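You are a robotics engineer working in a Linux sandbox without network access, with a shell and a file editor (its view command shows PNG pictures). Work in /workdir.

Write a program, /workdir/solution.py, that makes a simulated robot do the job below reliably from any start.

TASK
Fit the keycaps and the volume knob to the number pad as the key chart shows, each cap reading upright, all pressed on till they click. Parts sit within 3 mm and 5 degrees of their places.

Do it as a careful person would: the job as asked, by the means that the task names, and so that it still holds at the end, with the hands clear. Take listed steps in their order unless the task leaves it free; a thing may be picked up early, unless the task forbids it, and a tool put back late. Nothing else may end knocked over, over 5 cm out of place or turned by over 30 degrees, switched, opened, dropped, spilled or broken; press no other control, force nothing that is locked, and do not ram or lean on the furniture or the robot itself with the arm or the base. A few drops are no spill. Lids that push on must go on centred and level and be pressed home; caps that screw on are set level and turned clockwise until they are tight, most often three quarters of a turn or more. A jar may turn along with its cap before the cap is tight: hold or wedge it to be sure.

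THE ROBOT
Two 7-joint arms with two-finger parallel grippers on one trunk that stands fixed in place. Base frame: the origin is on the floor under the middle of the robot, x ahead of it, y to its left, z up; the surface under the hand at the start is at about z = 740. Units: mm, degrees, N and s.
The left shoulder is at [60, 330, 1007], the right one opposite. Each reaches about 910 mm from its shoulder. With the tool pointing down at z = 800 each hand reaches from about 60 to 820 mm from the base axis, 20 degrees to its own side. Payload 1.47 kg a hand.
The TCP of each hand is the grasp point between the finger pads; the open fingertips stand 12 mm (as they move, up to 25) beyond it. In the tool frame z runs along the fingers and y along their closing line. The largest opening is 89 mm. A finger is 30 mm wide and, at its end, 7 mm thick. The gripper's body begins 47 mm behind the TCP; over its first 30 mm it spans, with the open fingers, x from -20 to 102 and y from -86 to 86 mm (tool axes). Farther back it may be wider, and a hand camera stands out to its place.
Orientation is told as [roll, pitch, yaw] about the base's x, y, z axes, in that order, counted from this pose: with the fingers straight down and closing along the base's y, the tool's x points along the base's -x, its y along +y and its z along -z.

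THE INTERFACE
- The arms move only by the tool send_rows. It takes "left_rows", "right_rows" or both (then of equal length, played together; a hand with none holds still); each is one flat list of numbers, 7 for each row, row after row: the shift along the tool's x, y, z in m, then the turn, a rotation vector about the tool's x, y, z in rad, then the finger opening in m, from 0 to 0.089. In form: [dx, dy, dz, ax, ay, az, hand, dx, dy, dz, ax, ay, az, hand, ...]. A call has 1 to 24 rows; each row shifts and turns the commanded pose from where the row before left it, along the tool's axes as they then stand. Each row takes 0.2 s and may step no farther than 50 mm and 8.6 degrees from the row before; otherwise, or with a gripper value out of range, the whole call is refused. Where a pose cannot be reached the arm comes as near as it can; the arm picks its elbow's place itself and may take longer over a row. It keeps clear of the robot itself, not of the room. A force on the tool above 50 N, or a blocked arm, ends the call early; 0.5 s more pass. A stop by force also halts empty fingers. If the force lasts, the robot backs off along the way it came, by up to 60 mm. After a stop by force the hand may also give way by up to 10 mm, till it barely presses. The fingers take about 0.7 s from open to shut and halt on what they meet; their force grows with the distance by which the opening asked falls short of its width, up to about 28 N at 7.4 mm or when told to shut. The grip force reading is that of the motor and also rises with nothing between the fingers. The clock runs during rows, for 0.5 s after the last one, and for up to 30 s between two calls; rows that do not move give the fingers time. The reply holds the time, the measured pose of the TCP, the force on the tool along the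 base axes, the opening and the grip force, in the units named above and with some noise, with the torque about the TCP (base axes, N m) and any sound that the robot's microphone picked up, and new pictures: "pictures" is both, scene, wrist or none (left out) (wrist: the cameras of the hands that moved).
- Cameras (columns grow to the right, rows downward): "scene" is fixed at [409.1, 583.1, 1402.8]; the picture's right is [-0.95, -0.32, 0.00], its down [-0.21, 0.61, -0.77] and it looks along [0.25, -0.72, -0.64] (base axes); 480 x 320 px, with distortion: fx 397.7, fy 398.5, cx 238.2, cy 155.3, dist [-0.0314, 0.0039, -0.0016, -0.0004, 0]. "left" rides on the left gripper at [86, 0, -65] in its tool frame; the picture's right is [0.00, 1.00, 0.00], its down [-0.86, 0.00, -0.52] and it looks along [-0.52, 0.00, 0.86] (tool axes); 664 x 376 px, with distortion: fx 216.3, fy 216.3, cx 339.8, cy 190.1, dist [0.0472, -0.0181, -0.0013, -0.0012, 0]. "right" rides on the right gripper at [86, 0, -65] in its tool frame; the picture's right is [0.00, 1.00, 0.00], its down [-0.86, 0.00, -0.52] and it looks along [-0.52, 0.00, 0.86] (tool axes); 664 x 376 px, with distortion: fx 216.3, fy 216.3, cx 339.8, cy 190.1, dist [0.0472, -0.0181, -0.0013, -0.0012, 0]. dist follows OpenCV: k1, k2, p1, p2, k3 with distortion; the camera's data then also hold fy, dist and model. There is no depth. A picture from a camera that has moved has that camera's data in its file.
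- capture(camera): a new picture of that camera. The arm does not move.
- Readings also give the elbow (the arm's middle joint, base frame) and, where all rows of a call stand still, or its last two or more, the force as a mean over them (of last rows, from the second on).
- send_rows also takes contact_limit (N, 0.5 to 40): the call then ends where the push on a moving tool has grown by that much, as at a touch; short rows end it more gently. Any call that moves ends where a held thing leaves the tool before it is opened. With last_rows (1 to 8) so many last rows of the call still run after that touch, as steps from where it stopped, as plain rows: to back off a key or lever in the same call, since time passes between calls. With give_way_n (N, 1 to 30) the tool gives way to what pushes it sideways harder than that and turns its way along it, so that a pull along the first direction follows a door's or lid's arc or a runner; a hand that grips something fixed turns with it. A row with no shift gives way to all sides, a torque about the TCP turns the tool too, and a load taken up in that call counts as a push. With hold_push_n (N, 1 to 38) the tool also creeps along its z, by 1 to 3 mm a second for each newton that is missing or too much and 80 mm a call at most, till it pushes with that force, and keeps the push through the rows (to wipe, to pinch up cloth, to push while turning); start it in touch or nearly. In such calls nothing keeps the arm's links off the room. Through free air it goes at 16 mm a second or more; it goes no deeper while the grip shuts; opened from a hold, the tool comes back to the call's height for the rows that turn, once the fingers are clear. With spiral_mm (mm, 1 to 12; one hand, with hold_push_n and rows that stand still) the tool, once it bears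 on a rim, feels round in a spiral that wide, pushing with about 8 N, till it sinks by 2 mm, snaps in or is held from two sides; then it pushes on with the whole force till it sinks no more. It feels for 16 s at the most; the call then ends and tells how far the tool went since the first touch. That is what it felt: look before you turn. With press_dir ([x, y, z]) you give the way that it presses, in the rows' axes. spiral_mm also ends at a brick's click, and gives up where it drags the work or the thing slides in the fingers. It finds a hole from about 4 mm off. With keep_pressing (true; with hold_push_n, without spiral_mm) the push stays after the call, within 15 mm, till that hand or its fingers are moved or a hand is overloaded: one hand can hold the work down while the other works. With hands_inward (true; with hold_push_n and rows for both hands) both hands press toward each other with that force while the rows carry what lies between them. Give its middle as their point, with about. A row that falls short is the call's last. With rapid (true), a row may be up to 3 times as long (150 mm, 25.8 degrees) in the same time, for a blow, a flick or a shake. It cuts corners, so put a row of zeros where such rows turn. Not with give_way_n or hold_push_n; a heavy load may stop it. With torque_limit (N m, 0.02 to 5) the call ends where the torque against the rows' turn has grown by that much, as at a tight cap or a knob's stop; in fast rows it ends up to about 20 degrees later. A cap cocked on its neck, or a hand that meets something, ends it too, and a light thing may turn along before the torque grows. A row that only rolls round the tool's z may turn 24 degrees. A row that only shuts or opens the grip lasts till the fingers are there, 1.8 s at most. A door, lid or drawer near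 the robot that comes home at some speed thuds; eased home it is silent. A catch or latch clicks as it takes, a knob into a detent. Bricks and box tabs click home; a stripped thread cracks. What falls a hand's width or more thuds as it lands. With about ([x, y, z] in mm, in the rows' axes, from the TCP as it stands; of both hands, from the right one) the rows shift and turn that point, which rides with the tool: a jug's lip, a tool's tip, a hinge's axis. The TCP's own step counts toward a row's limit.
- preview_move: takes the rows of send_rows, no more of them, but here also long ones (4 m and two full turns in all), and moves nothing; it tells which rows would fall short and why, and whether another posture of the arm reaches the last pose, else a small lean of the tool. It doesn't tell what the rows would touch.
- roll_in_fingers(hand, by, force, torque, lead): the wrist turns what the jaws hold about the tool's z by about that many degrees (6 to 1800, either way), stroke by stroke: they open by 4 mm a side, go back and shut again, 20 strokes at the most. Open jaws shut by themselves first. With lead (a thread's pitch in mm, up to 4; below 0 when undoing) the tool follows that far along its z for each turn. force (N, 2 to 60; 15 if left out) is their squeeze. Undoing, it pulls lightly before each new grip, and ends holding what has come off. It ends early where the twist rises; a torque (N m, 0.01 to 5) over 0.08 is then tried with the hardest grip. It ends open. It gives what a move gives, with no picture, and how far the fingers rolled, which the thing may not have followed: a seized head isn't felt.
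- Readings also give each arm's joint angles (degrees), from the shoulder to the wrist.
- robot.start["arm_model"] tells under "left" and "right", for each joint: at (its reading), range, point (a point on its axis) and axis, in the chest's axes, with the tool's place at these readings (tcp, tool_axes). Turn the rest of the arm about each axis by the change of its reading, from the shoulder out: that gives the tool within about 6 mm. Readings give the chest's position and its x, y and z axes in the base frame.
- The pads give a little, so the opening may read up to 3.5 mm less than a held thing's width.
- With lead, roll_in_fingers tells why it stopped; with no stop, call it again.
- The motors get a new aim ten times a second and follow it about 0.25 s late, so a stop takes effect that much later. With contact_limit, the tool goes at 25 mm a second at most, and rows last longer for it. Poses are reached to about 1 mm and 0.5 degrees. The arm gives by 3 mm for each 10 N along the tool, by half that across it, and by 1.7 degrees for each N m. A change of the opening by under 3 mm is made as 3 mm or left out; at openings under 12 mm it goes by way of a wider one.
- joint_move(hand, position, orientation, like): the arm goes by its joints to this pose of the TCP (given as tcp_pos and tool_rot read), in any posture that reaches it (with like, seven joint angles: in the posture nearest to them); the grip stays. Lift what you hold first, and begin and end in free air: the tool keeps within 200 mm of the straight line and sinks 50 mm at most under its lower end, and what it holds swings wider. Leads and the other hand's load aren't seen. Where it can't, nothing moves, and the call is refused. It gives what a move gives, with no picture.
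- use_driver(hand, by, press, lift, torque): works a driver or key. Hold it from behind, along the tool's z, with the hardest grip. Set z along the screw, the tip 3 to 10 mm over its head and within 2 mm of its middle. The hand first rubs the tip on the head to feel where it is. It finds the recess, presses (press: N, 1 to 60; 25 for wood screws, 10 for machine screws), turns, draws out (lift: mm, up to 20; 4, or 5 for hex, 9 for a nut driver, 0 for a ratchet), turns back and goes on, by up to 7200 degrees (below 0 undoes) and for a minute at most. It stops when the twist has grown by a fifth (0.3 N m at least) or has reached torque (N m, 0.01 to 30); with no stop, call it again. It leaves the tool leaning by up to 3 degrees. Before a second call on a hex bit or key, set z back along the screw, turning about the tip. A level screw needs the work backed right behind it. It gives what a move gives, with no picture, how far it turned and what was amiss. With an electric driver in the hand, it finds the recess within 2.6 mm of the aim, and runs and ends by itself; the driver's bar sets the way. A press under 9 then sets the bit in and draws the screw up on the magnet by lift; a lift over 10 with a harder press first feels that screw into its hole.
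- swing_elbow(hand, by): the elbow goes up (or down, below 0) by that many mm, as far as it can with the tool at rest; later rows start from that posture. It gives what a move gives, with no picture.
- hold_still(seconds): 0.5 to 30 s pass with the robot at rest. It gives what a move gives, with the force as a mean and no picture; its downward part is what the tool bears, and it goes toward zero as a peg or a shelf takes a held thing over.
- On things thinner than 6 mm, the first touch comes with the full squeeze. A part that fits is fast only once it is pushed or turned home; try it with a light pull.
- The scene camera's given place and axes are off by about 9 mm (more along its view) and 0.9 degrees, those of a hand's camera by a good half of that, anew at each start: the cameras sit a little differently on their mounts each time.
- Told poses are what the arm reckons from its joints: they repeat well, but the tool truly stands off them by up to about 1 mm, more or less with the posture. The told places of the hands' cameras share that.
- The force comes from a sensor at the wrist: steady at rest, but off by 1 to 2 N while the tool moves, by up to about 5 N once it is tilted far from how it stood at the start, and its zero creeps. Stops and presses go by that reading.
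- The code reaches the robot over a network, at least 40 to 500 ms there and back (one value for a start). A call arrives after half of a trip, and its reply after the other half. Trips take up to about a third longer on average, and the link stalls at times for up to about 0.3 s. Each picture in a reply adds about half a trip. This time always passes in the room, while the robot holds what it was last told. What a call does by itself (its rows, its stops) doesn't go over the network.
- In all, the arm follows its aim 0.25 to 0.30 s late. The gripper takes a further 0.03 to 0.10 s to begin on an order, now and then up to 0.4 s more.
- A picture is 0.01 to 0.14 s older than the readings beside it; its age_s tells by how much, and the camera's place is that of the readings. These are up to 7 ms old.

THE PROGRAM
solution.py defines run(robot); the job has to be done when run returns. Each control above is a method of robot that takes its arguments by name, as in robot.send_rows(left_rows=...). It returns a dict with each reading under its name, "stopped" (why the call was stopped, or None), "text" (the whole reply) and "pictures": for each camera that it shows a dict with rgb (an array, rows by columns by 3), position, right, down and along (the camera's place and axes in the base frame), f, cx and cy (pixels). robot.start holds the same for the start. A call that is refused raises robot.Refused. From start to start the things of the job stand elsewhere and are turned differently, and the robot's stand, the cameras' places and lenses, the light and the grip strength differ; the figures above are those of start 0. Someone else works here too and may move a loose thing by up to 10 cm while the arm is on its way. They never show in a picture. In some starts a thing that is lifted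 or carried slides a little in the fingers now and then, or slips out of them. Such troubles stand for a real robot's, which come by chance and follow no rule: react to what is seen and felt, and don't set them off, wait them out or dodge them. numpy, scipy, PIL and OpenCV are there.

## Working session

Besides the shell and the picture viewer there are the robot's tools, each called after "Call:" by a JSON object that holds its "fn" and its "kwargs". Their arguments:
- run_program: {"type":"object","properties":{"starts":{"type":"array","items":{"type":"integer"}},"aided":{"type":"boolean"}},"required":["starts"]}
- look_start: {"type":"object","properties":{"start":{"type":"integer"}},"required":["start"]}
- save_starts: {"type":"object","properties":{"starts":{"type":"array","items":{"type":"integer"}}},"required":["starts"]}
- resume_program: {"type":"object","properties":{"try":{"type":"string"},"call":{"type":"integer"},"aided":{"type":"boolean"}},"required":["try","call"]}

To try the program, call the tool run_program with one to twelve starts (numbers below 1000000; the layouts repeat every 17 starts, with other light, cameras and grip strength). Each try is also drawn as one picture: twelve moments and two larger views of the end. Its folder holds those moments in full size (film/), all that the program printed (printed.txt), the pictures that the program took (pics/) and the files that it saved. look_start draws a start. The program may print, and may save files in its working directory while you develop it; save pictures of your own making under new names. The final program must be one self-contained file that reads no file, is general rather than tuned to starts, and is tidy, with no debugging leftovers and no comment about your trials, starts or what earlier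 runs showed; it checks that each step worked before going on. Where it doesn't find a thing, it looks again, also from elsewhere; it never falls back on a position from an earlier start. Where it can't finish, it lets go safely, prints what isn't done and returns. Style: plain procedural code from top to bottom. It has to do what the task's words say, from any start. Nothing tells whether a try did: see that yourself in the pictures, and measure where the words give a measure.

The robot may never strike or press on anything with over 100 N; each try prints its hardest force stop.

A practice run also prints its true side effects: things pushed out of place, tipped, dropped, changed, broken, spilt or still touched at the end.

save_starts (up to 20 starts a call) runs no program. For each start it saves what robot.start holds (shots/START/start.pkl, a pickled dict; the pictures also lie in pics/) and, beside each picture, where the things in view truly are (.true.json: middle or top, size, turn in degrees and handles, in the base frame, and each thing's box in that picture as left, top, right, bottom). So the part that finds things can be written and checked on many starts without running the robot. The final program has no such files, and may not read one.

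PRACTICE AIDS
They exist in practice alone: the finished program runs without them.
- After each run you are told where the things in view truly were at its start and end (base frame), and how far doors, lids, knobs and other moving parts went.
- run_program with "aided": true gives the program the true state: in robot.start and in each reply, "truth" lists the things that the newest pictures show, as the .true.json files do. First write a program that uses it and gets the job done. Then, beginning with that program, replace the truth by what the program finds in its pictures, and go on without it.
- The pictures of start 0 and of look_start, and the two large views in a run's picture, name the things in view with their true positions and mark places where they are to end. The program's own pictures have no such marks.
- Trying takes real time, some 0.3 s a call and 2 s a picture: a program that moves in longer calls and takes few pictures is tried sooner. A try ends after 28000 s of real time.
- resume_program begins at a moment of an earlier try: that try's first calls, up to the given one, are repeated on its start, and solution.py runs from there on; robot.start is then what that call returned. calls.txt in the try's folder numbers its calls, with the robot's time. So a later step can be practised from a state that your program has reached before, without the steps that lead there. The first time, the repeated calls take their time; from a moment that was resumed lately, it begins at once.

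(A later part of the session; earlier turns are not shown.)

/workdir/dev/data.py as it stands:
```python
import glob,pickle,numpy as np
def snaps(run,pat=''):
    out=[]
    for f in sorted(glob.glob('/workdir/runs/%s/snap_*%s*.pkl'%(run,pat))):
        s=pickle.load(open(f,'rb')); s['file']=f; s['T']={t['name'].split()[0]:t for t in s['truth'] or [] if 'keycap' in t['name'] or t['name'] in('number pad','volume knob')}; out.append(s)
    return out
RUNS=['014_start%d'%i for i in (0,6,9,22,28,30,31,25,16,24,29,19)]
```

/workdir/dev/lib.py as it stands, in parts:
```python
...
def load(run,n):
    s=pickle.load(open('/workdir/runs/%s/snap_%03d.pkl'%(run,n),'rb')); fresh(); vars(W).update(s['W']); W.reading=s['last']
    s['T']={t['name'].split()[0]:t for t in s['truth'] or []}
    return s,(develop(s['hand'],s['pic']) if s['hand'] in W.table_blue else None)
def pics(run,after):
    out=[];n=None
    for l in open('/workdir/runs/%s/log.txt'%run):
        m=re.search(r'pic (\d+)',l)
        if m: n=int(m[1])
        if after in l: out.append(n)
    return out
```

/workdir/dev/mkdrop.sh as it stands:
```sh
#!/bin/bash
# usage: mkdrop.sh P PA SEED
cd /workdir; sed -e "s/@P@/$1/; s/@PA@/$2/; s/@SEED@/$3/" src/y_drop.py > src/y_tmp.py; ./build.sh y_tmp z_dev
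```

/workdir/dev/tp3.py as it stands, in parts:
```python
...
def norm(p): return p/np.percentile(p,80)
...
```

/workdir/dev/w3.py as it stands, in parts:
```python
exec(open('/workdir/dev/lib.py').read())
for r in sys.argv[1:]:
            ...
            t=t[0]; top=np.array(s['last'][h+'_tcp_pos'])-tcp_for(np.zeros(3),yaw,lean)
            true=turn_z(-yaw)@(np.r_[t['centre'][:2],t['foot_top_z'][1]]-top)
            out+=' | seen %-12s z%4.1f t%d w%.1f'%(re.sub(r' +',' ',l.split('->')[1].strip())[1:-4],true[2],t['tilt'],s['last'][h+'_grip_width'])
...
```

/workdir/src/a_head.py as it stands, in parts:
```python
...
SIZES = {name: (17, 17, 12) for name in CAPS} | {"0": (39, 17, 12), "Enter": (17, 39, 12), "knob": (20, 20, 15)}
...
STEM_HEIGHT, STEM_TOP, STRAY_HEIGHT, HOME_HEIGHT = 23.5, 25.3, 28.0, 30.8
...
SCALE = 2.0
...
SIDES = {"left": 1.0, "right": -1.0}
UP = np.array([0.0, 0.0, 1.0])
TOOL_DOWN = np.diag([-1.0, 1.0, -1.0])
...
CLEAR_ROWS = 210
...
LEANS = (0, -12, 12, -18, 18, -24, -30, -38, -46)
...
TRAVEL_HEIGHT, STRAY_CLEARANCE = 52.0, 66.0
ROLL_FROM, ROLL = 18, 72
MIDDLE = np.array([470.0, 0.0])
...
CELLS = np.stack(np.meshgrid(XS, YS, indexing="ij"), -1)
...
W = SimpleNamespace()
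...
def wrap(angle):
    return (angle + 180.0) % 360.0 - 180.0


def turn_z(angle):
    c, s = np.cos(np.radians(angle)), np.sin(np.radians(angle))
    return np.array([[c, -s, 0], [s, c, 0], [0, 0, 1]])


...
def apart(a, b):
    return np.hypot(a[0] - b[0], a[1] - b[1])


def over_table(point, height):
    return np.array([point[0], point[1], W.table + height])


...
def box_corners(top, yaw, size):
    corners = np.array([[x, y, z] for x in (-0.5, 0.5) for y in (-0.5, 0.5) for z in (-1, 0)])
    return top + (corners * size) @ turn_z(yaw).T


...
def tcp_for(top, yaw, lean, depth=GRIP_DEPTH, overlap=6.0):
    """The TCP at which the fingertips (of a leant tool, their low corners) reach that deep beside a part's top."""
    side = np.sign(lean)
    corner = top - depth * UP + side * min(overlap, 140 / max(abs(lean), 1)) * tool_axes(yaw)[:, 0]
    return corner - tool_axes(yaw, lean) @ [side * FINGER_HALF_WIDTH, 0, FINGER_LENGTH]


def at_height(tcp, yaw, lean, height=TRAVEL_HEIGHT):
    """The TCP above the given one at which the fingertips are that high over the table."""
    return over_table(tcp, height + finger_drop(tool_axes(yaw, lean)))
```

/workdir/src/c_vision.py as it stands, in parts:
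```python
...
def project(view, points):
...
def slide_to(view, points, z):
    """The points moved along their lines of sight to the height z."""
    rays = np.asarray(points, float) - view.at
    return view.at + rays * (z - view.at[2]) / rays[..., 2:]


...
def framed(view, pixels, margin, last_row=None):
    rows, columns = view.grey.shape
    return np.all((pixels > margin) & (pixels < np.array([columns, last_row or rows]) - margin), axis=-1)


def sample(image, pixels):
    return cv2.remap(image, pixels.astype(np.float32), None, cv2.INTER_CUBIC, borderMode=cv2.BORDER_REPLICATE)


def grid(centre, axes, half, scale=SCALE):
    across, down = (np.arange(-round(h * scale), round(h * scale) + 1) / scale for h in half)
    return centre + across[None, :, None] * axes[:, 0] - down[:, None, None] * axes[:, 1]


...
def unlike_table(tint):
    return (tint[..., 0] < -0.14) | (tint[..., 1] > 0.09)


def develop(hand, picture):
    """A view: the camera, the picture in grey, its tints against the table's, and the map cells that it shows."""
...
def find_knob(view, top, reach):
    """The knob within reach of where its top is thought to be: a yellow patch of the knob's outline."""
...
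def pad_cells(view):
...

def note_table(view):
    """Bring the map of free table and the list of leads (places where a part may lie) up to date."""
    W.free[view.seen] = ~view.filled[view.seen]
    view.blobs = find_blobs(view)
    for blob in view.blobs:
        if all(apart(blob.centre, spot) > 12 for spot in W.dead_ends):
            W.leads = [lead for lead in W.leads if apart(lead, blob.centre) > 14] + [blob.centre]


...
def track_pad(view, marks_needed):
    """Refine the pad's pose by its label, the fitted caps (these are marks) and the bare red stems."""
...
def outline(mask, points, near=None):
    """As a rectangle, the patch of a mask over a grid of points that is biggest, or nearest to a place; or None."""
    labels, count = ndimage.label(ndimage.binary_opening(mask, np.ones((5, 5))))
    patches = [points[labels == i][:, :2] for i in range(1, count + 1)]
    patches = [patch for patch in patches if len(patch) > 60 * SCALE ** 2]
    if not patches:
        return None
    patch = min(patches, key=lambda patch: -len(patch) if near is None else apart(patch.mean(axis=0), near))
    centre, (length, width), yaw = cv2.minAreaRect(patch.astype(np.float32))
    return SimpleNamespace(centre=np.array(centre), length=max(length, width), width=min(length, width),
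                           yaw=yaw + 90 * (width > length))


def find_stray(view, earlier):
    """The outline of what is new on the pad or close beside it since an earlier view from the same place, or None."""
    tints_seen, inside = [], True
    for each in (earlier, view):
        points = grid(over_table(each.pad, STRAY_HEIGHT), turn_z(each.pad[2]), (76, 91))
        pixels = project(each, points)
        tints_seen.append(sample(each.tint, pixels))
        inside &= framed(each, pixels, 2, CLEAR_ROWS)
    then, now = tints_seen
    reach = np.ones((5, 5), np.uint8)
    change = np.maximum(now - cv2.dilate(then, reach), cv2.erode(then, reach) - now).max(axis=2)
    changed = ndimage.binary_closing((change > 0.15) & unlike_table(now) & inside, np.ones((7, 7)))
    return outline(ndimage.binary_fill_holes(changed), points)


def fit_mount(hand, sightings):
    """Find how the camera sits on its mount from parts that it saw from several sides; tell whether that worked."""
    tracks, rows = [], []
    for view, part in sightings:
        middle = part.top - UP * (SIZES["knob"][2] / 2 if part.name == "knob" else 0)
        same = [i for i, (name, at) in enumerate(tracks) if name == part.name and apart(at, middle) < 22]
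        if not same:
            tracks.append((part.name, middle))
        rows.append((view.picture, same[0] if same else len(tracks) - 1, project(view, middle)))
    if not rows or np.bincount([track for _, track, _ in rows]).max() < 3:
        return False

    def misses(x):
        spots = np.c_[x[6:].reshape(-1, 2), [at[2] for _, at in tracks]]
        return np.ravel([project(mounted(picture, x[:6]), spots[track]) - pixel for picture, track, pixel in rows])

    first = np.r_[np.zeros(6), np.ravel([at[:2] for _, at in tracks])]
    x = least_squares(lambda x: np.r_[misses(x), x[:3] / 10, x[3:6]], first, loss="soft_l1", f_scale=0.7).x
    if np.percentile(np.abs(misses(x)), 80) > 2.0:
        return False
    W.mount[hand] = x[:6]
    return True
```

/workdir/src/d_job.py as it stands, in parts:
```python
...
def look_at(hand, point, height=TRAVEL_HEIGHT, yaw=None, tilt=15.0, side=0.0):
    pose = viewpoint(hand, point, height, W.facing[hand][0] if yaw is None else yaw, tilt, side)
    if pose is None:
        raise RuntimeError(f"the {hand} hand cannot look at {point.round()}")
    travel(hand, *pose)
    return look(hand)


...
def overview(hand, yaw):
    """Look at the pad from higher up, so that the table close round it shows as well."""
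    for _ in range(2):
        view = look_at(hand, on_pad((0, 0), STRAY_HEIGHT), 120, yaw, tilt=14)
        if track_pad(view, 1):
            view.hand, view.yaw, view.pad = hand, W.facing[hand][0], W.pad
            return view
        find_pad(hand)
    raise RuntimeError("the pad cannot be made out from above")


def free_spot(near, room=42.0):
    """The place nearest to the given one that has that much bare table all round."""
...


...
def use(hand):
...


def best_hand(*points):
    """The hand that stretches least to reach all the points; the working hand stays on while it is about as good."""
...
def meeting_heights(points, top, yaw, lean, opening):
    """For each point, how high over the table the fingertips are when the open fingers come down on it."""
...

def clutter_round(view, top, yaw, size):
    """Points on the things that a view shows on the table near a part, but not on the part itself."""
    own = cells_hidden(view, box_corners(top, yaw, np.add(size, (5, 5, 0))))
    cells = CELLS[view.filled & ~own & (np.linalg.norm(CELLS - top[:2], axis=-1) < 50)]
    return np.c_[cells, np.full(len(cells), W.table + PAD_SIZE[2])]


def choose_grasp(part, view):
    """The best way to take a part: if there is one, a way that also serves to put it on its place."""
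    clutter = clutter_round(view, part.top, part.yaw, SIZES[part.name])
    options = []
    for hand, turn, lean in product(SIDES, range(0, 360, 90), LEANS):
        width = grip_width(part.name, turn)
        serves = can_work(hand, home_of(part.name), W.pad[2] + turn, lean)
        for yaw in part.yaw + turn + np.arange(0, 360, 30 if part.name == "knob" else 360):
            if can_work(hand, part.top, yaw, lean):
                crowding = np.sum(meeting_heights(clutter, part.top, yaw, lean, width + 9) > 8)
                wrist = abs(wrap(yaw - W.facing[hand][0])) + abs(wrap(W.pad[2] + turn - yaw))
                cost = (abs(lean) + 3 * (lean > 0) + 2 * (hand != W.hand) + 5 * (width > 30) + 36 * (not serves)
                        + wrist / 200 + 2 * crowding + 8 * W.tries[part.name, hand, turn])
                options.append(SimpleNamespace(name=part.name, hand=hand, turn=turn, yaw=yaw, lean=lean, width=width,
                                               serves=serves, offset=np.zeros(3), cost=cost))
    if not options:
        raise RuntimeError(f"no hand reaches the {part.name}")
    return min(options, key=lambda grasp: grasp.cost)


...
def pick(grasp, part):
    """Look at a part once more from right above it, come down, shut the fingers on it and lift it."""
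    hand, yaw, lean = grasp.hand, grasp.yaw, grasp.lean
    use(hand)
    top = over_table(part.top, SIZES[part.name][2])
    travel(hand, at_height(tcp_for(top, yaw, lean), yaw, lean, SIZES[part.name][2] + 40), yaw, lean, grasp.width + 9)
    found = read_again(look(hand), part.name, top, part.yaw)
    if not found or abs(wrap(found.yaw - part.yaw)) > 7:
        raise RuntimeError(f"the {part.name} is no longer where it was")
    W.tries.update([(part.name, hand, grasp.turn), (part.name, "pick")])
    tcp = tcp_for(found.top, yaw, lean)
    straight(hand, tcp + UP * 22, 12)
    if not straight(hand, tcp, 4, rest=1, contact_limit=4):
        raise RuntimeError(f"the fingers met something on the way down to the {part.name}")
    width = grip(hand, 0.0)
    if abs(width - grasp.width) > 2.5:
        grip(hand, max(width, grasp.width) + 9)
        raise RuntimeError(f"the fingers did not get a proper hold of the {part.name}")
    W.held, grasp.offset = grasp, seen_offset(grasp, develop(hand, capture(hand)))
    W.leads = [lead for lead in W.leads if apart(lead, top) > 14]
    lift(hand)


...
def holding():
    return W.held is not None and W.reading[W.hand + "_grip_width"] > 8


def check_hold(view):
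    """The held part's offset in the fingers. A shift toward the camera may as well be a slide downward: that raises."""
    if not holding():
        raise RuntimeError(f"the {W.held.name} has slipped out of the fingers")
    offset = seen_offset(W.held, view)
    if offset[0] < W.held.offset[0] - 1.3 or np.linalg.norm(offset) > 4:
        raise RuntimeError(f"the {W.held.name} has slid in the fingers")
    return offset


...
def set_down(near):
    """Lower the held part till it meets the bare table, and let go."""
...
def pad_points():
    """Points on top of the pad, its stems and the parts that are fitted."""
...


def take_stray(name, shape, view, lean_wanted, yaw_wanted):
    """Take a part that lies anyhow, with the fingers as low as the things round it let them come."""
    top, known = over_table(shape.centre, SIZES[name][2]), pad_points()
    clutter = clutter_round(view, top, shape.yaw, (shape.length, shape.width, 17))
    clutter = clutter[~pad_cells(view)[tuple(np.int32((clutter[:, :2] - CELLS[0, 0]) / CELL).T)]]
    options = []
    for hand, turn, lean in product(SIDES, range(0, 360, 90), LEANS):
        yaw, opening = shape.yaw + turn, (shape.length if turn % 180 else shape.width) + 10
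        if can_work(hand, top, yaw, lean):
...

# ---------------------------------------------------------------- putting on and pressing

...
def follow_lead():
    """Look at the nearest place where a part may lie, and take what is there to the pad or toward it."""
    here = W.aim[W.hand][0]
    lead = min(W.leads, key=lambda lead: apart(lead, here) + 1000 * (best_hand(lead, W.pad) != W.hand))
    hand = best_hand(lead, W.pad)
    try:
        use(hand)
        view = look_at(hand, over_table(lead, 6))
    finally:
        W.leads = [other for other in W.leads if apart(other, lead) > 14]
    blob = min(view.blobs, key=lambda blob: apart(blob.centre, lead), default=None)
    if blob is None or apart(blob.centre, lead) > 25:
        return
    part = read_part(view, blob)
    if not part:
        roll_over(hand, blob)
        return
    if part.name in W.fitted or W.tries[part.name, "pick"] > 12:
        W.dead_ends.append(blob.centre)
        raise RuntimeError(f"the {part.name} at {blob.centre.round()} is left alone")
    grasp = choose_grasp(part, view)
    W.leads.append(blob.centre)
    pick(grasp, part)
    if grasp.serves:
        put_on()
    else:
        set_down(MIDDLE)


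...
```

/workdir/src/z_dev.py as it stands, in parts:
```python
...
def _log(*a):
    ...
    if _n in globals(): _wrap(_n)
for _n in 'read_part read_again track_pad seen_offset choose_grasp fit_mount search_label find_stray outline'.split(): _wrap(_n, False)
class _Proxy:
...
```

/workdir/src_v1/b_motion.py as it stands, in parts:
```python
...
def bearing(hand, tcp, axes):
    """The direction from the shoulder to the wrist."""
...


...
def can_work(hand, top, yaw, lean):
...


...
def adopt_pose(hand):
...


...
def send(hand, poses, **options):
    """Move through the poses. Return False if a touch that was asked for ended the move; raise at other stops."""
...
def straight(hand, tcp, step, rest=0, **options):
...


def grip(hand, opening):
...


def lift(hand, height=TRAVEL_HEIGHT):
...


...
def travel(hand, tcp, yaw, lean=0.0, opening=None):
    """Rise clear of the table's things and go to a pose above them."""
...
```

```bash
cd /workdir && cat >> dev/lib.py <<'EOF'
def load_ov(run,n):
    s,v=load(run,n); track_pad(v,1); v.pad=W.pad; keep=dict(vars(W))
    h,yaw,pad,m=s['ov']; o=develop(h,pickle.load(open('/workdir/runs/%s/snap_%03d.pkl'%(run,m),'rb'))['pic']); o.pad=pad
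    return s,v,o
EOF
cat > dev/w4.py <<'EOF'
exec(open('/workdir/dev/lib.py').read())
ims=[]
for r in sys.argv[2:]:
    L=open('/workdir/runs/%s/log.txt'%r).read().split('\n'); last=None
    for i,l in enumerate(L):
        m=re.search(r'pic (\d+)',l)
        if m: n=int(m[1])
        if '>rescue' in l: name=l.split()[-1]
        if '=find_stray' in l:
            s,v,o=load_ov(r,n); t=s['T'].get(MN[name])
            if t is None: continue
            key=(name,tuple(np.round(np.array(t['centre'])/4)))
            if key==last or (last and last[0]==name and W.tries[name,'rescue']>3): continue
            last=key
            sh=find_stray(v,o); c=np.array(t['centre'],float)
            pts=grid(slide_to(v,c,W.table+28),turn_z(W.pad[2]),(32,32),2.6)
            im=sample(v.picture['rgb'],project(v,pts))[...,::-1]; im=(255*(im/255.)**0.6).astype(np.uint8).copy()
            if sh:
                P=box_corners(np.r_[sh.centre,0],sh.yaw,(sh.length,sh.width,0))[[0,2,6,4]]
                q=((P-pts[83,83])@turn_z(W.pad[2]))[:,:2]*[2.6,-2.6]+83
                cv2.polylines(im,[np.int32(q)],True,(0,255,0),1)
            res='miss' if any('missed' in x for x in L[i:i+22]) else ''
            cv2.putText(im,'%s %d %s t%d %s'%(r[-2:],n,name,t['tilt'],res),(2,11),0,0.4,(0,255,255),1); cv2.putText(im,'z%d-%d'%tuple(np.array(t['foot_top_z'])-740),(2,162),0,0.4,(0,255,255),1); ims.append(im)
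while len(ims)%8: ims.append(ims[0]*0)
cv2.imwrite(sys.argv[1],np.vstack([np.hstack(ims[i:i+8]) for i in range(0,len(ims),8)]))
EOF
python dev/w4.py v/a.png 017_start0 017_start6 017_start9
```

```text
(no output)
```

View /workdir/v/a.png

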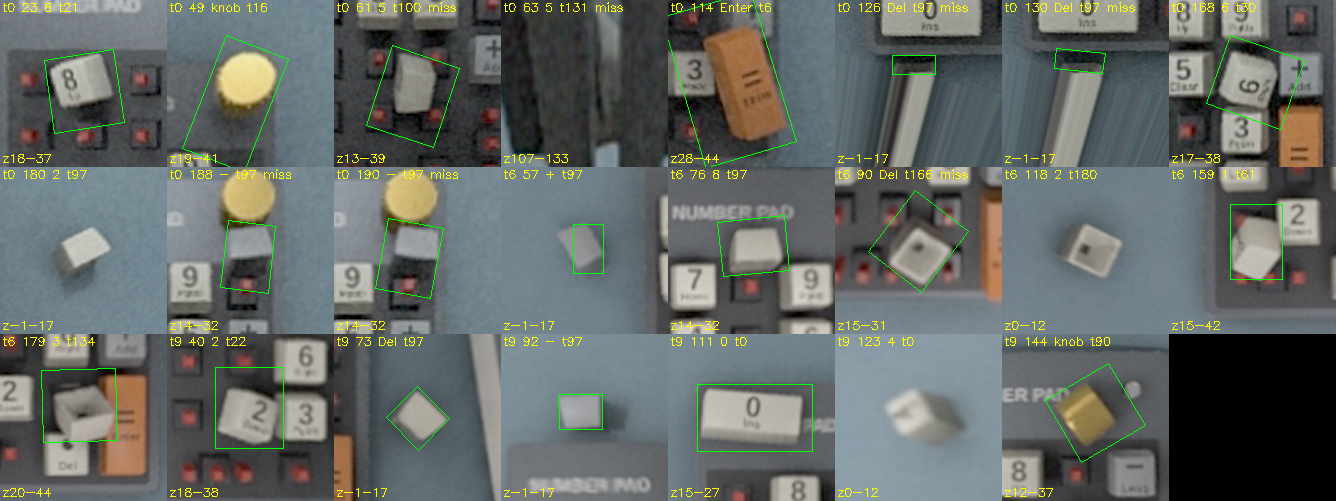

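```bash
cd /workdir && for r in 017_start0 017_start6; do grep -B8 "fingers missed" runs/$r/log.txt | grep -v "^--" | grep "#\|take_stray" | sed -e 's/J \[.*\]  *//; s/stopped in row.*as was.*/TOUCH/' | awk '{$1=$1};1' | cut -c1-130 | grep -v "take_stray" | awk 'NR%1==0' > /tmp/x.txt; python - <<EOF
import re
L=open('/workdir/runs/$r/log.txt').read().split('\n')
for i,l in enumerate(L):
    if 'fingers missed' in l:
        j=i-1
        while '>take_stray' not in L[j]: j-=1
        sh=re.search(r'length=(\S+) width=(\S+)',L[j])
        a=re.search(r'\[(.*?)\] \[(.*?)\] F \[(.*?)\] w (\S+)',L[i-1]); b=re.search(r' w (\S+)',L[i-2])
        print('$r'[-6:],l.split()[0],l.split()[-1][:-2],'size',sh[1],sh[2],'open',b[1],'tcp',a[1],'rot',a[2],'F',a[3],'w',a[4],'TOUCH' if any('STOP' in x for x in L[j:i]) else '')
EOF
done; grep -n "name=2 hand" -A0 runs/017_start9/log.txt | grep grasp | head -2 | cut -c1-220;  grep -B9 "held thing left" runs/017_start9/log.txt | head -10 | cut -c1-150
```

```text
start0 487.0 5 size 32.26 27.20 open 36.9 tcp 682.7, -28.4, 792.6 rot 0.0, 12.0, 155.0 F 0.2, 1.0, 2.0 w 5.6 
start0 502.9 5 size 25.00 23.50 open 34.7 tcp 672.7, -24.8, 794.5 rot 0.0, 0.1, 173.4 F 0.3, 0.2, 0.3 w 0.0 
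start0 1068.7 Del size 16.50 7.00 open 26.7 tcp 727.4, -64.8, 781.3 rot -0.2, -11.9, -6.6 F 0.3, 0.0, 0.0 w 0.0 
start0 1099.5 Del size 16.50 7.00 open 26.7 tcp 728.3, -62.3, 780.8 rot 0.0, -12.0, -6.5 F 0.0, 0.0, -0.1 w 0.0 
start0 1129.9 Del size 18.72 7.95 open 28.8 tcp 727.5, -62.1, 784.4 rot -0.1, -12.0, -12.9 F 0.1, 0.2, -0.2 w 0.0 
start0 1153.6 Del size 16.00 8.00 open 26.0 tcp 723.6, -60.3, 787.0 rot 0.0, 24.0, 173.5 F 0.0, 0.0, 0.2 w 0.0 
start0 1172.4 Del size 17.16 7.38 open 16.7 tcp 723.2, -61.8, 798.5 rot 0.0, 24.1, -109.7 F -0.1, -0.7, 1.0 w 0.0 
start0 1192.2 Del size 17.00 8.50 open 26.7 tcp 722.4, -58.3, 787.3 rot -0.1, 24.0, 173.4 F 0.0, -0.2, 0.2 w 0.0 
start0 1216.4 Del size 13.50 8.00 open 22.9 tcp 728.7, -59.9, 780.8 rot 0.0, -11.9, -6.4 F 0.1, 0.1, -0.1 w 0.0 
start0 1247.2 Del size 19.02 8.13 open 28.8 tcp 727.5, -62.3, 781.7 rot 0.1, -12.2, -10.7 F 0.0, -0.1, 0.0 w 0.0 
start0 1270.5 Del size 14.50 8.00 open 23.9 tcp 722.5, -59.0, 786.2 rot 0.1, 24.0, 173.5 F 0.1, 0.0, 0.2 w 0.0 
start0 1287.8 Del size 13.50 8.50 open 22.9 tcp 723.0, -58.9, 787.3 rot 0.0, 23.7, 173.7 F -0.2, -0.2, 0.3 w 0.0 
start0 1311.9 Del size 14.50 8.00 open 23.9 tcp 729.0, -60.5, 781.1 rot 0.0, -12.2, -6.4 F 0.2, 0.1, 0.0 w 0.0 
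start0 1733.3 - size 25.91 18.45 open 27.9 tcp 637.1, 8.3, 800.1 rot -0.1, 12.2, 166.8 F -0.9, -2.4, 6.6 w 0.0 
start0 1750.8 - size 27.31 21.67 open 36.9 tcp 636.7, 7.8, 795.2 rot 0.0, -0.1, -107.0 F 0.7, 0.3, 0.4 w 0.0 
start6 713.2 Del size 29.56 25.79 open 36.0 tcp 457.6, -161.7, 798.4 rot 0.0, 24.0, 117.9 F 1.2, 1.8, 2.5 w 1.3 TOUCH
start6 729.8 Del size 29.60 27.10 open 39.9 tcp 457.6, -164.5, 795.9 rot 0.1, 0.2, -151.2 F -0.4, 0.8, 0.0 w 0.0 
start6 750.0 Del size 29.60 25.10 open 34.6 tcp 457.5, -162.0, 795.7 rot 0.1, 11.8, -61.2 F 0.6, 0.5, 2.5 w 0.0 
start6 771.7 Del size 28.99 27.22 open 37.0 tcp 458.8, -159.0, 796.3 rot -0.3, -11.9, 110.6 F 2.0, 0.5, 1.9 w 0.0 TOUCH
start6 791.2 Del size 28.78 27.01 open 37.3 tcp 459.4, -159.4, 795.5 rot 0.3, 11.9, -74.2 F 1.1, -0.1, 5.4 w 0.0 
start6 812.3 Del size 29.70 27.22 open 37.0 tcp 458.2, -157.9, 796.4 rot -0.1, -11.9, 110.3 F 0.9, 0.9, 2.8 w 0.0 TOUCH
start6 834.8 Del size 30.08 27.07 open 39.9 tcp 458.9, -159.2, 796.8 rot 0.3, -17.9, 15.9 F -1.7, 4.0, 1.7 w 3.6 
start6 857.5 Del size 13.00 5.50 open 22.8 tcp 413.5, -125.4, 767.5 rot -0.1, -0.2, 155.9 F -0.6, 1.1, 0.2 w 0.0 
start6 873.8 Del size 26.00 22.00 open 36.0 tcp 482.4, -164.0, 800.5 rot -0.1, 0.0, 66.0 F -2.9, 1.5, 8.3 w 0.0 
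start6 911.7 Del size 26.43 22.40 open 36.0 tcp 485.6, -164.0, 800.0 rot -0.2, -0.2, 63.8 F -1.0, 1.7, 7.3 w 0.0 
263: 267.4    =choose_grasp view -> <name=2 hand=right turn=270 yaw=361.44 lean=0 width=15.30 serves=True offset=[0. 0. 0.] cost=0.60>
312: 307.6         grasp <name=2 hand=right turn=270 yaw=346.02 lean=-12 opening=41.00 floor=26.10 across=False cost=110.40>
 296.5         TRUE 2 c[606.0, -60.0, 768.0] yaw-36 tilt22 z[758.0, 778.0] off[1.  0.8] dyaw-22 pad[622.0, -37.0] -14
 296.5      >take_stray 2 <centre=[606.2 -56.2] length=31.00 width=26.50 yaw=76.02> view 0 -13.93
 296.5        #198 r [602.4, -55.1, 833.2] [0.1, 12.0, -13.7] F [0.2, -0.2, -0.1] w 40.6 J [16, 43, 12, 77, 0, 70, -141]  
 299.0        #199 r [602.7, -55.1, 804.4] [0.1, 12.1, -13.7] F [0.2, -0.4, -0.1] w 40.6 J [16, 45, 12, 78, -1, 67, -141]  
 301.7        #200 r [603.5, -55.4, 793.4] [0.1, 12.1, -13.7] F [0.6, -0.1, 0.4] w 40.6 J [16, 46, 12, 78, -1, 66, -141]  
 304.3        #201 r [604.5, -57.3, 793.9] [-0.3, 11.9, -14.1] F [-0.3, -3.3, 2.3] w 16.0 J [16, 46, 11, 78, -1, 66, -141]  
 306.0        #202 r [603.1, -55.3, 833.0] [-0.1, 12.0, -13.9] F [0.4, -0.1, -0.3] w 16.0 J [16, 43, 12, 77, -1, 70, -140]  
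 307.6         grasp <name=2 hand=right turn=270 yaw=346.02 lean=-12 opening=41.00 floor=26.10 across=False cost=110.40>
 307.6      >set_down [470.   0.]
 307.6        #204 r [475.2, -11.0, 819.4] [0.0, 11.9, -13.9] F [-0.2, -0.5, -0.3] w 0.0 J [21, 27, 15, 106, 3, 56, -133] STOP stopped in row 8 (right
```

```bash
cd /workdir && cat > dev/w5.py <<'EOF'
exec(open('/workdir/dev/lib.py').read())
ims=[]
for r in sys.argv[2:]:
    L=open('/workdir/runs/%s/log.txt'%r).read().split('\n'); k=0
    for i,l in enumerate(L):
        m=re.search(r'pic (\d+)',l)
        if m: n=int(m[1])
        if re.search(r'=read_(part|again).*name=knob',l):
            try: s,v=load(r,n)
            except Exception as e: continue
            t=s['T'].get('volume')
            if t is None: continue
            k+=1
            if t['tilt']>45 and k%3: continue
            top=np.array(re.search(r'top=\[(.*?)\]',l)[1].split(),float); f=find_knob(v,top,8)
            pts=grid(f.top,np.eye(3),(7.5,7.5)); ins=np.linalg.norm(pts-f.top,axis=-1)<7.5
            g=sample(v.tint[...,2],project(v,pts))[ins]
            sp=np.ptp(np.percentile(g,[3,97]))
            im=sample(v.picture['rgb'],project(v,grid(f.top,np.eye(3),(18,18),3)))[...,::-1]; im=(255*(im/255.)**0.7).astype(np.uint8).copy()
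            cv2.putText(im,'t%d D%.2f'%(t['tilt'],f.score),(2,11),0,0.4,(0,0,255),1); cv2.putText(im,'%.2f %.2f'%(sp,np.median(g)),(2,105),0,0.4,(0,0,255),1); ims.append(im)
while len(ims)%12: ims.append(ims[0]*0)
cv2.imwrite(sys.argv[1],np.vstack([np.hstack(ims[i:i+12]) for i in range(0,len(ims),12)]))
EOF
python dev/w5.py v/a.png 017_start0 017_start6 017_start9 016_start18 015_start21 015_start18
```

```text
(no output)
```

View /workdir/v/a.png

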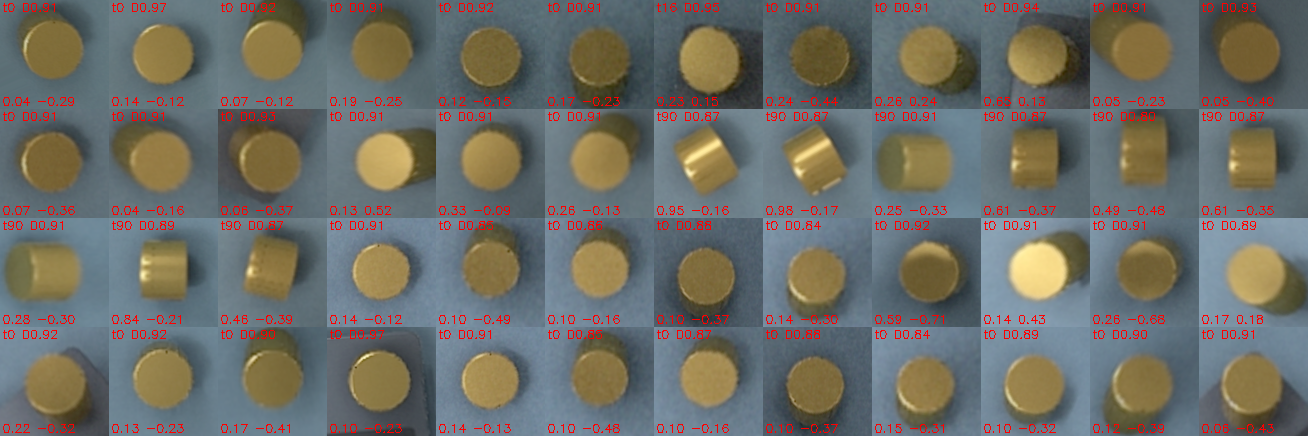

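```bash
cd /workdir && python - <<'EOF'
s=open('src/c_vision.py').read()
a=s.index('def find_stray('); b=s.index('def fit_mount(')
s=s[:a]+'''def find_stray(view, earlier):
    """The outline of what is new on the pad or close beside it since an earlier view from the same place, or None.

    A part is brighter in red than the pad and the table, while its shadow is darker.
    """
    reds, inside = [], True
    for each in (earlier, view):
        points = grid(over_table(each.pad, STRAY_HEIGHT), turn_z(each.pad[2]), (84, 99))
        pixels = project(each, points)
        tint = sample(each.tint, pixels)
        reds.append(tint[..., 2] - tint[..., 0] / 2)
        inside &= framed(each, pixels, 2, CLEAR_ROWS)
    new = (reds[1] > cv2.dilate(reds[0], np.ones((4, 4))) + 0.16) & (reds[1] > -0.5) & unlike_table(tint) & inside
    labels, _ = ndimage.label(ndimage.binary_fill_holes(ndimage.binary_closing(new, np.ones((7, 7)))))
    cut = labels[~ndimage.binary_erosion(inside, iterations=5)]
    return outline(~np.isin(labels, np.append(cut, 0)), points)


'''+s[b:]
s=s.replace('if len(patch) > 60 * SCALE ** 2]','if len(patch) > 50 * SCALE ** 2]')
open('src/c_vision.py','w').write(s)
EOF
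python dev/w4.py v/a.png 017_start0 017_start6 017_start9
```

```text
(no output)
```

View /workdir/v/a.png

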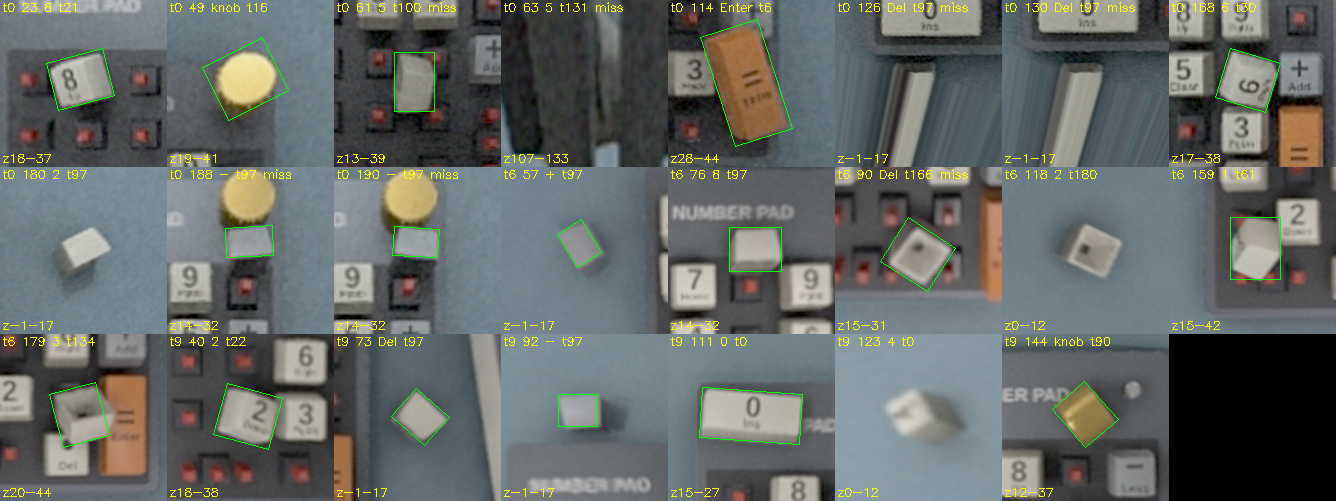

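```bash
cd /workdir && cat > dev/w6.py <<'EOF'
exec(open('/workdir/dev/lib.py').read())
for r in sys.argv[1:]:
    L=open('/workdir/runs/%s/log.txt'%r).read().split('\n'); last=None
    for i,l in enumerate(L):
        m=re.search(r'pic (\d+)',l)
        if m: n=int(m[1])
        if '>rescue' in l: name=l.split()[-1]
        if '=find_stray' in l:
            s,v,o=load_ov(r,n); t=s['T'].get(MN[name])
            if t is None: continue
            key=(name,tuple(np.round(np.array(t['centre'])/4)))
            if key==last or (last and last[0]==name and W.tries[name,'rescue']>3): continue
            last=key; sh=find_stray(v,o)
            if not sh: continue
            c=np.array(t['centre'],float); c[:2]+=W.pad[:2]-s['T']['number']['centre'][:2]
            hs=[h for *p,h in pad_points() if apart(p,sh.centre)<7]; z=max(hs,default=W.table)
            P=over_table(sh.centre,28); zs=np.arange(0,50); best=zs[np.argmin([apart(slide_to(v,P,W.table+k),c) for k in zs])]
            print(r[-2:],n,name.ljust(5),'under %.0f'%(z-W.table),'true z',np.array(t['foot_top_z'])-740,'best',best,'err',[round(float(apart(slide_to(v,P,z+k),c)),1) for k in (2,4,6,8)],'size %.0f %.0f'%(sh.length,sh.width))
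EOF
python dev/w6.py 017_start0 017_start6 017_start9; grep -h ">roll_over" -A8 runs/017_start*/log.txt | grep -A1 "=outline" | grep -v "^--" | sed -e 's/.*length=\([0-9.]*\) width=\([0-9.]*\).*/\1 \2/; s/.*TRUE \([^ ]*\) .*\(tilt[0-9]*\).*/\1 \2/' | paste - - | sort -k4 | awk '{printf "%s %s %sx%s; ", $3,$4,$1,$2}'
```

```text
t0 23 8     under 25 true z [18. 37.] best 28 err [1.3, 1.4, 1.7, 2.2] size 22 19
t0 49 knob  under 25 true z [19. 41.] best 33 err [3.6, 2.7, 2.0, 1.8] size 26 23
t0 61 5     under 25 true z [13. 39.] best 28 err [0.2, 0.2, 0.5, 0.9] size 22 16
t0 114 Enter under 25 true z [28. 44.] best 36 err [3.8, 3.0, 2.2, 1.4] size 44 23
t0 168 6     under 25 true z [17. 38.] best 27 err [0.1, 0.4, 0.8, 1.1] size 20 20
t0 188 -     under 31 true z [14. 32.] best 33 err [0.7, 1.2, 2.1, 3.0] size 18 11
t0 190 -     under 31 true z [14. 32.] best 32 err [0.9, 1.5, 2.4, 3.3] size 17 11
t6 57 +     under 0 true z [-1. 17.] best 15 err [6.4, 5.4, 4.4, 3.4] size 15 11
t6 76 8     under 15 true z [14. 32.] best 27 err [3.0, 2.5, 2.0, 1.7] size 20 17
t6 90 Del   under 25 true z [15. 31.] best 29 err [1.0, 0.1, 1.0, 2.0] size 21 20
t6 118 2     under 25 true z [ 0. 12.] best 49 err [155.3, 155.1, 154.8, 154.5] size 21 20
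t6 159 1     under 25 true z [15. 42.] best 22 err [0.7, 1.0, 1.3, 1.6] size 24 20
t6 179 3     under 31 true z [20. 44.] best 22 err [1.5, 1.7, 2.0, 2.2] size 21 18
t9 40 2     under 25 true z [18. 38.] best 27 err [0.3, 0.7, 1.1, 1.6] size 22 20
t9 73 Del   under 0 true z [-1. 17.] best 12 err [4.0, 3.2, 2.4, 1.6] size 17 14
t9 92 -     under 0 true z [-1. 17.] best 17 err [7.7, 6.7, 5.6, 4.6] size 15 12
t9 111 0     under 15 true z [15. 27.] best 22 err [1.5, 0.9, 0.3, 0.3] size 39 19
t9 144 knob  under 15 true z [12. 37.] best 22 err [0.4, 0.3, 0.2, 0.2] size 19 17
5 tilt131 19.45x19.09; 3 tilt134 20.07x19.85; 2 tilt16 20.01x19.89; Del tilt169 20.03x19.70; 2 tilt180 18.68x13.70; 2 tilt180 18.74x18.35; - tilt180 19.01x18.69; + tilt180 19.04x18.67; 2 tilt180 19.14x13.31; 2 tilt180 19.76x19.68; 2 tilt180 19.82x19.82; Del tilt180 19.83x19.05; Del tilt180 19.97x19.69; - tilt97 18.82x15.37; + tilt97 18.98x13.82; + tilt97 18.99x14.37; - tilt97 19.00x13.59; 2 tilt97 19.49x15.69; Del tilt97 19.50x15.50; Del tilt97 19.70x14.47; 1 tilt97 19.75x15.95; 2 tilt97 19.80x14.14; Del tilt97 19.89x16.04; 8 tilt97 19.92x15.81; 5 tilt97 20.08x14.52; Del tilt97 20.11x14.78; Del tilt97 20.15x16.91; Del tilt97 20.30x14.71; 2 tilt97 20.38x14.68; 2 tilt97 20.42x14.92; 3 tilt97 20.45x14.76; 
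```

```bash
cd /workdir && python - <<'EOF'
s=open('src/d_job.py').read()
def rep(a,b):
    global s
    assert s.count(a)==1,(a,s.count(a)); s=s.replace(a,b)
rep('STRAY_HEIGHT), 120, yaw, tilt=14)','STRAY_HEIGHT), 135, yaw, tilt=17)')
rep('W.reading[W.hand + "_grip_width"] > 8','W.reading[W.hand + "_grip_width"] > 0.8')
rep('''    if not holding():
        raise RuntimeError(f"the {W.held.name} has slipped''','''    if abs(W.reading[W.hand + "_grip_width"] - W.held.width) > 2.5:
        raise RuntimeError(f"the {W.held.name} has slipped''')
rep('has slipped out of the fingers','has slipped')
a=s.index('def take_stray('); b=s.index('# ---------------------------------------------------------------- putting on and pressing')
s=s[:a]+'''def take_stray(name, shape, view, to_roll):
    """Take a part that lies anyhow, with the fingers as low as the things round it let them come."""
    top, known = over_table(shape.centre, SIZES[name][2]), pad_points()
    clutter = clutter_round(view.filled & ~pad_cells(view), view, top, shape.yaw, (shape.length, shape.width, 17))
    options = []
    for hand, turn, lean, room in product(SIDES, range(0, 360, 90), LEANS, (13, 6)):
        yaw, opening = shape.yaw + turn, (shape.length if turn % 180 else shape.width) + room
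        if can_work(hand, top, yaw, lean):
            floor = max(meeting_heights(known, top, yaw, lean, opening).max() + 0.8, 3)
            crowding = np.sum(meeting_heights(clutter, top, yaw, lean, opening) > floor)
            across = turn % 180 == 0 and shape.length > shape.width + 2.5
            cost = 4 * floor + 2 * crowding - room / 2 + 2 * (hand != W.hand)
            if to_roll:
                cost += abs(lean - ROLL_FROM) + 30 * across + abs(wrap(yaw - W.roll_yaw)) / 20
            else:
                cost += abs(lean) / 2 - 3 * across + 8 * W.tries[name, "stray", turn % 180, lean]
            options.append(SimpleNamespace(name=name, hand=hand, turn=turn, yaw=yaw, lean=lean, opening=opening,
                                           floor=floor, rolls=lean >= 12 and not across, cost=cost))
    if not options:
        raise RuntimeError(f"no hand reaches the {name}")
    grasp = min(options, key=lambda grasp: grasp.cost)
    hand, yaw, lean = grasp.hand, grasp.yaw, grasp.lean
    W.tries[name, "stray", grasp.turn % 180, lean] += 1
    use(hand)
    tcp = tcp_for(top, yaw, lean)
    lift(hand, STRAY_CLEARANCE)
    travel(hand, at_height(tcp, yaw, lean, STRAY_CLEARANCE), yaw, lean, grasp.opening)
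    if not (straight(hand, at_height(tcp, yaw, lean, grasp.floor + 18), 3, contact_limit=3)
            and straight(hand, at_height(tcp, yaw, lean, grasp.floor), 1.5, contact_limit=2.5)):
        straight(hand, W.aim[hand][0] + UP, 1)
    if grip(hand, 0.0) <= 0.8:
        raise RuntimeError(f"the fingers missed the {name}")
    W.held = grasp
    W.unpressed.discard(name)
    straight(hand, at_height(tcp, yaw, lean, STRAY_CLEARANCE), 5)


def rescue(name):
    """Look for a part that is not on its place: take it off the pad, or else look over the table where it was lost."""
    W.astray.add(name)
    W.tries[name, "rescue"] += 1
    hand = W.overview.hand
    use(hand)
    view = overview(hand, W.overview.yaw + W.pad[2] - W.overview.pad[2])
    shape = find_stray(view, W.overview)
    if shape and shape.length < max(SIZES[name]) + 14 and W.tries[name, "rescue"] < 16:
        under = max((z - W.table for *place, z in pad_points() if apart(place, shape.centre) < 7), default=0)
        shape.centre = slide_to(view, over_table(shape.centre, STRAY_HEIGHT), W.table + 12 + 0.7 * under)[:2]
        take_stray(name, shape, view, to_roll=False)
        set_down(MIDDLE)
    else:
        W.unpressed.discard(name)
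        use(best_hand(W.last_held))
        look_at(W.hand, over_table(W.last_held, 6), 110)


def look_from_above(hand, place):
    """A view straight down on a place of the table, and the outline of what lies there."""
    view = look_at(hand, over_table(place, 6), 60, tilt=4)
    points = grid(over_table(place, 9), np.eye(3), (34, 34))
    shape = outline(unlike_table(sample(view.tint, project(view, points))), points, place)
    if shape is None:
        raise RuntimeError(f"there is nothing at {place.round()}")
    return view, shape


def knob_is_upright(view, shape):
    """A knob on its side has no round outline; one that is upside down shows its dark hole."""
    lightness = sample(view.tint[..., 2], project(view, grid(over_table(shape.centre, 15), np.eye(3), (6, 6))))
    return shape.length < shape.width + 2.5 and lightness[9:16, 9:16].mean() > np.median(lightness) - 0.25


def roll_over(view, shape):
    """Turn a dropped part that does not show its top over by a quarter turn, the same way round as the last time."""
    fits = [name for name in sorted(W.astray) if W.tries[name, "roll"] < 12
            and -2 < shape.length - max(SIZES[name]) < 7 and 10 < shape.width < min(SIZES[name][:2]) + 7]
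    if not fits:
        W.dead_ends.append(shape.centre)
        raise RuntimeError(f"there is no part to be read at {shape.centre.round()}")
    W.tries[fits[0], "roll"] += 1
    W.leads.append(shape.centre)
    take_stray(fits[0], shape, view, to_roll=True)
    drop_lead(shape.centre)
    spot = over_table(free_spot(MIDDLE), 12)
    if W.held.rolls:
        yaw, lean = bearing(W.hand, spot, TOOL_DOWN) + 180, W.held.lean - ROLL
        travel(W.hand, at_height(tcp_for(spot, yaw, lean), yaw, lean, STRAY_CLEARANCE), yaw, lean)
        W.roll_yaw = yaw
    set_down(spot)


'''+s[b:]
rep('''def clutter_round(view, top, yaw, size):
    """Points on the things that a view shows on the table near a part, but not on the part itself."""''','''def clutter_round(filled, view, top, yaw, size):
    """Points on the filled cells of the table's map near a part, without those that it hides itself in the view."""''')
rep('cells = CELLS[view.filled & ~own &','cells = CELLS[filled & ~own &')
rep('clutter_round(view, part.top','clutter_round(view.filled | pad_cells(view), view, part.top')
rep('''    W.leads = [lead for lead in W.leads if apart(lead, top) > 14]
''','''    drop_lead(top)
''')
rep('''        W.leads = [other for other in W.leads if apart(other, lead) > 14]
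''','''        drop_lead(lead)
''')
rep('''    if not part:
        roll_over(hand, blob)
        return
''','''    if not part or (part.name == "knob" and "knob" in W.astray):
        above = look_from_above(hand, blob.centre)
        if not part or not knob_is_upright(*above):
            drop_lead(blob.centre)
            roll_over(*above)
            return
''')
open('src/d_job.py','w').write(s)
s=open('src/c_vision.py').read()
rep('''            W.leads = [lead for lead in W.leads if apart(lead, blob.centre) > 14] + [blob.centre]
''','''            drop_lead(blob.centre)
            W.leads.append(blob.centre)
''')
rep('def note_table(','''def drop_lead(place):
    W.leads = [lead for lead in W.leads if apart(lead, place) > 14]


def note_table(''')
open('src/c_vision.py','w').write(s)
s=open('src/z_dev.py').read()
s=s.replace("find_stray outline'","find_stray outline knob_is_upright'")
open('src/z_dev.py','w').write(s)
s=open('src/y_drop.py').read()
s+='''
_read_part = read_part; _forced = set()
def read_part(view, blob):
    p = _read_part(view, blob)
    if @FORCE@ and p and W.overview and p.name in ('knob', '0', 'Enter') and p.name not in _forced:
        _forced.add(p.name); W.astray.add(p.name); _log('** FORCEROLL', p.name); return None
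    return p
_push_home = push_home
def push_home(hand, tcp, unloaded, hardest):
    if @FORCE@ and len(W.fitted) % 4 == 1 and W.tries['hard', len(W.fitted)] == 0:
        W.tries['hard', len(W.fitted)] += 1; _log('** HARD')
        straight(hand, tcp, 5, rest=1)
        send(hand, [W.aim[hand]] * 24, hold_push_n=38, give_way_n=2, press_dir=(-W.aim[hand][1][2]).tolist())
        adopt_pose(hand); return
    _push_home(hand, tcp, unloaded, hardest)
'''
open('src/y_drop.py','w').write(s)
EOF
sed -i 's/s\/@SEED@\/$3\//s\/@SEED@\/$3\/; s\/@FORCE@\/$4\//' dev/mkdrop.sh; cat dev/mkdrop.sh; dev/mkdrop.sh 0.65 0.5 2 True
```

```text
#!/bin/bash
# usage: mkdrop.sh P PA SEED
cd /workdir; sed -e "s/@P@/$1/; s/@PA@/$2/; s/@SEED@/$3/; s/@FORCE@/$4/" src/y_drop.py > src/y_tmp.py; ./build.sh y_tmp z_dev
1358 lines
```

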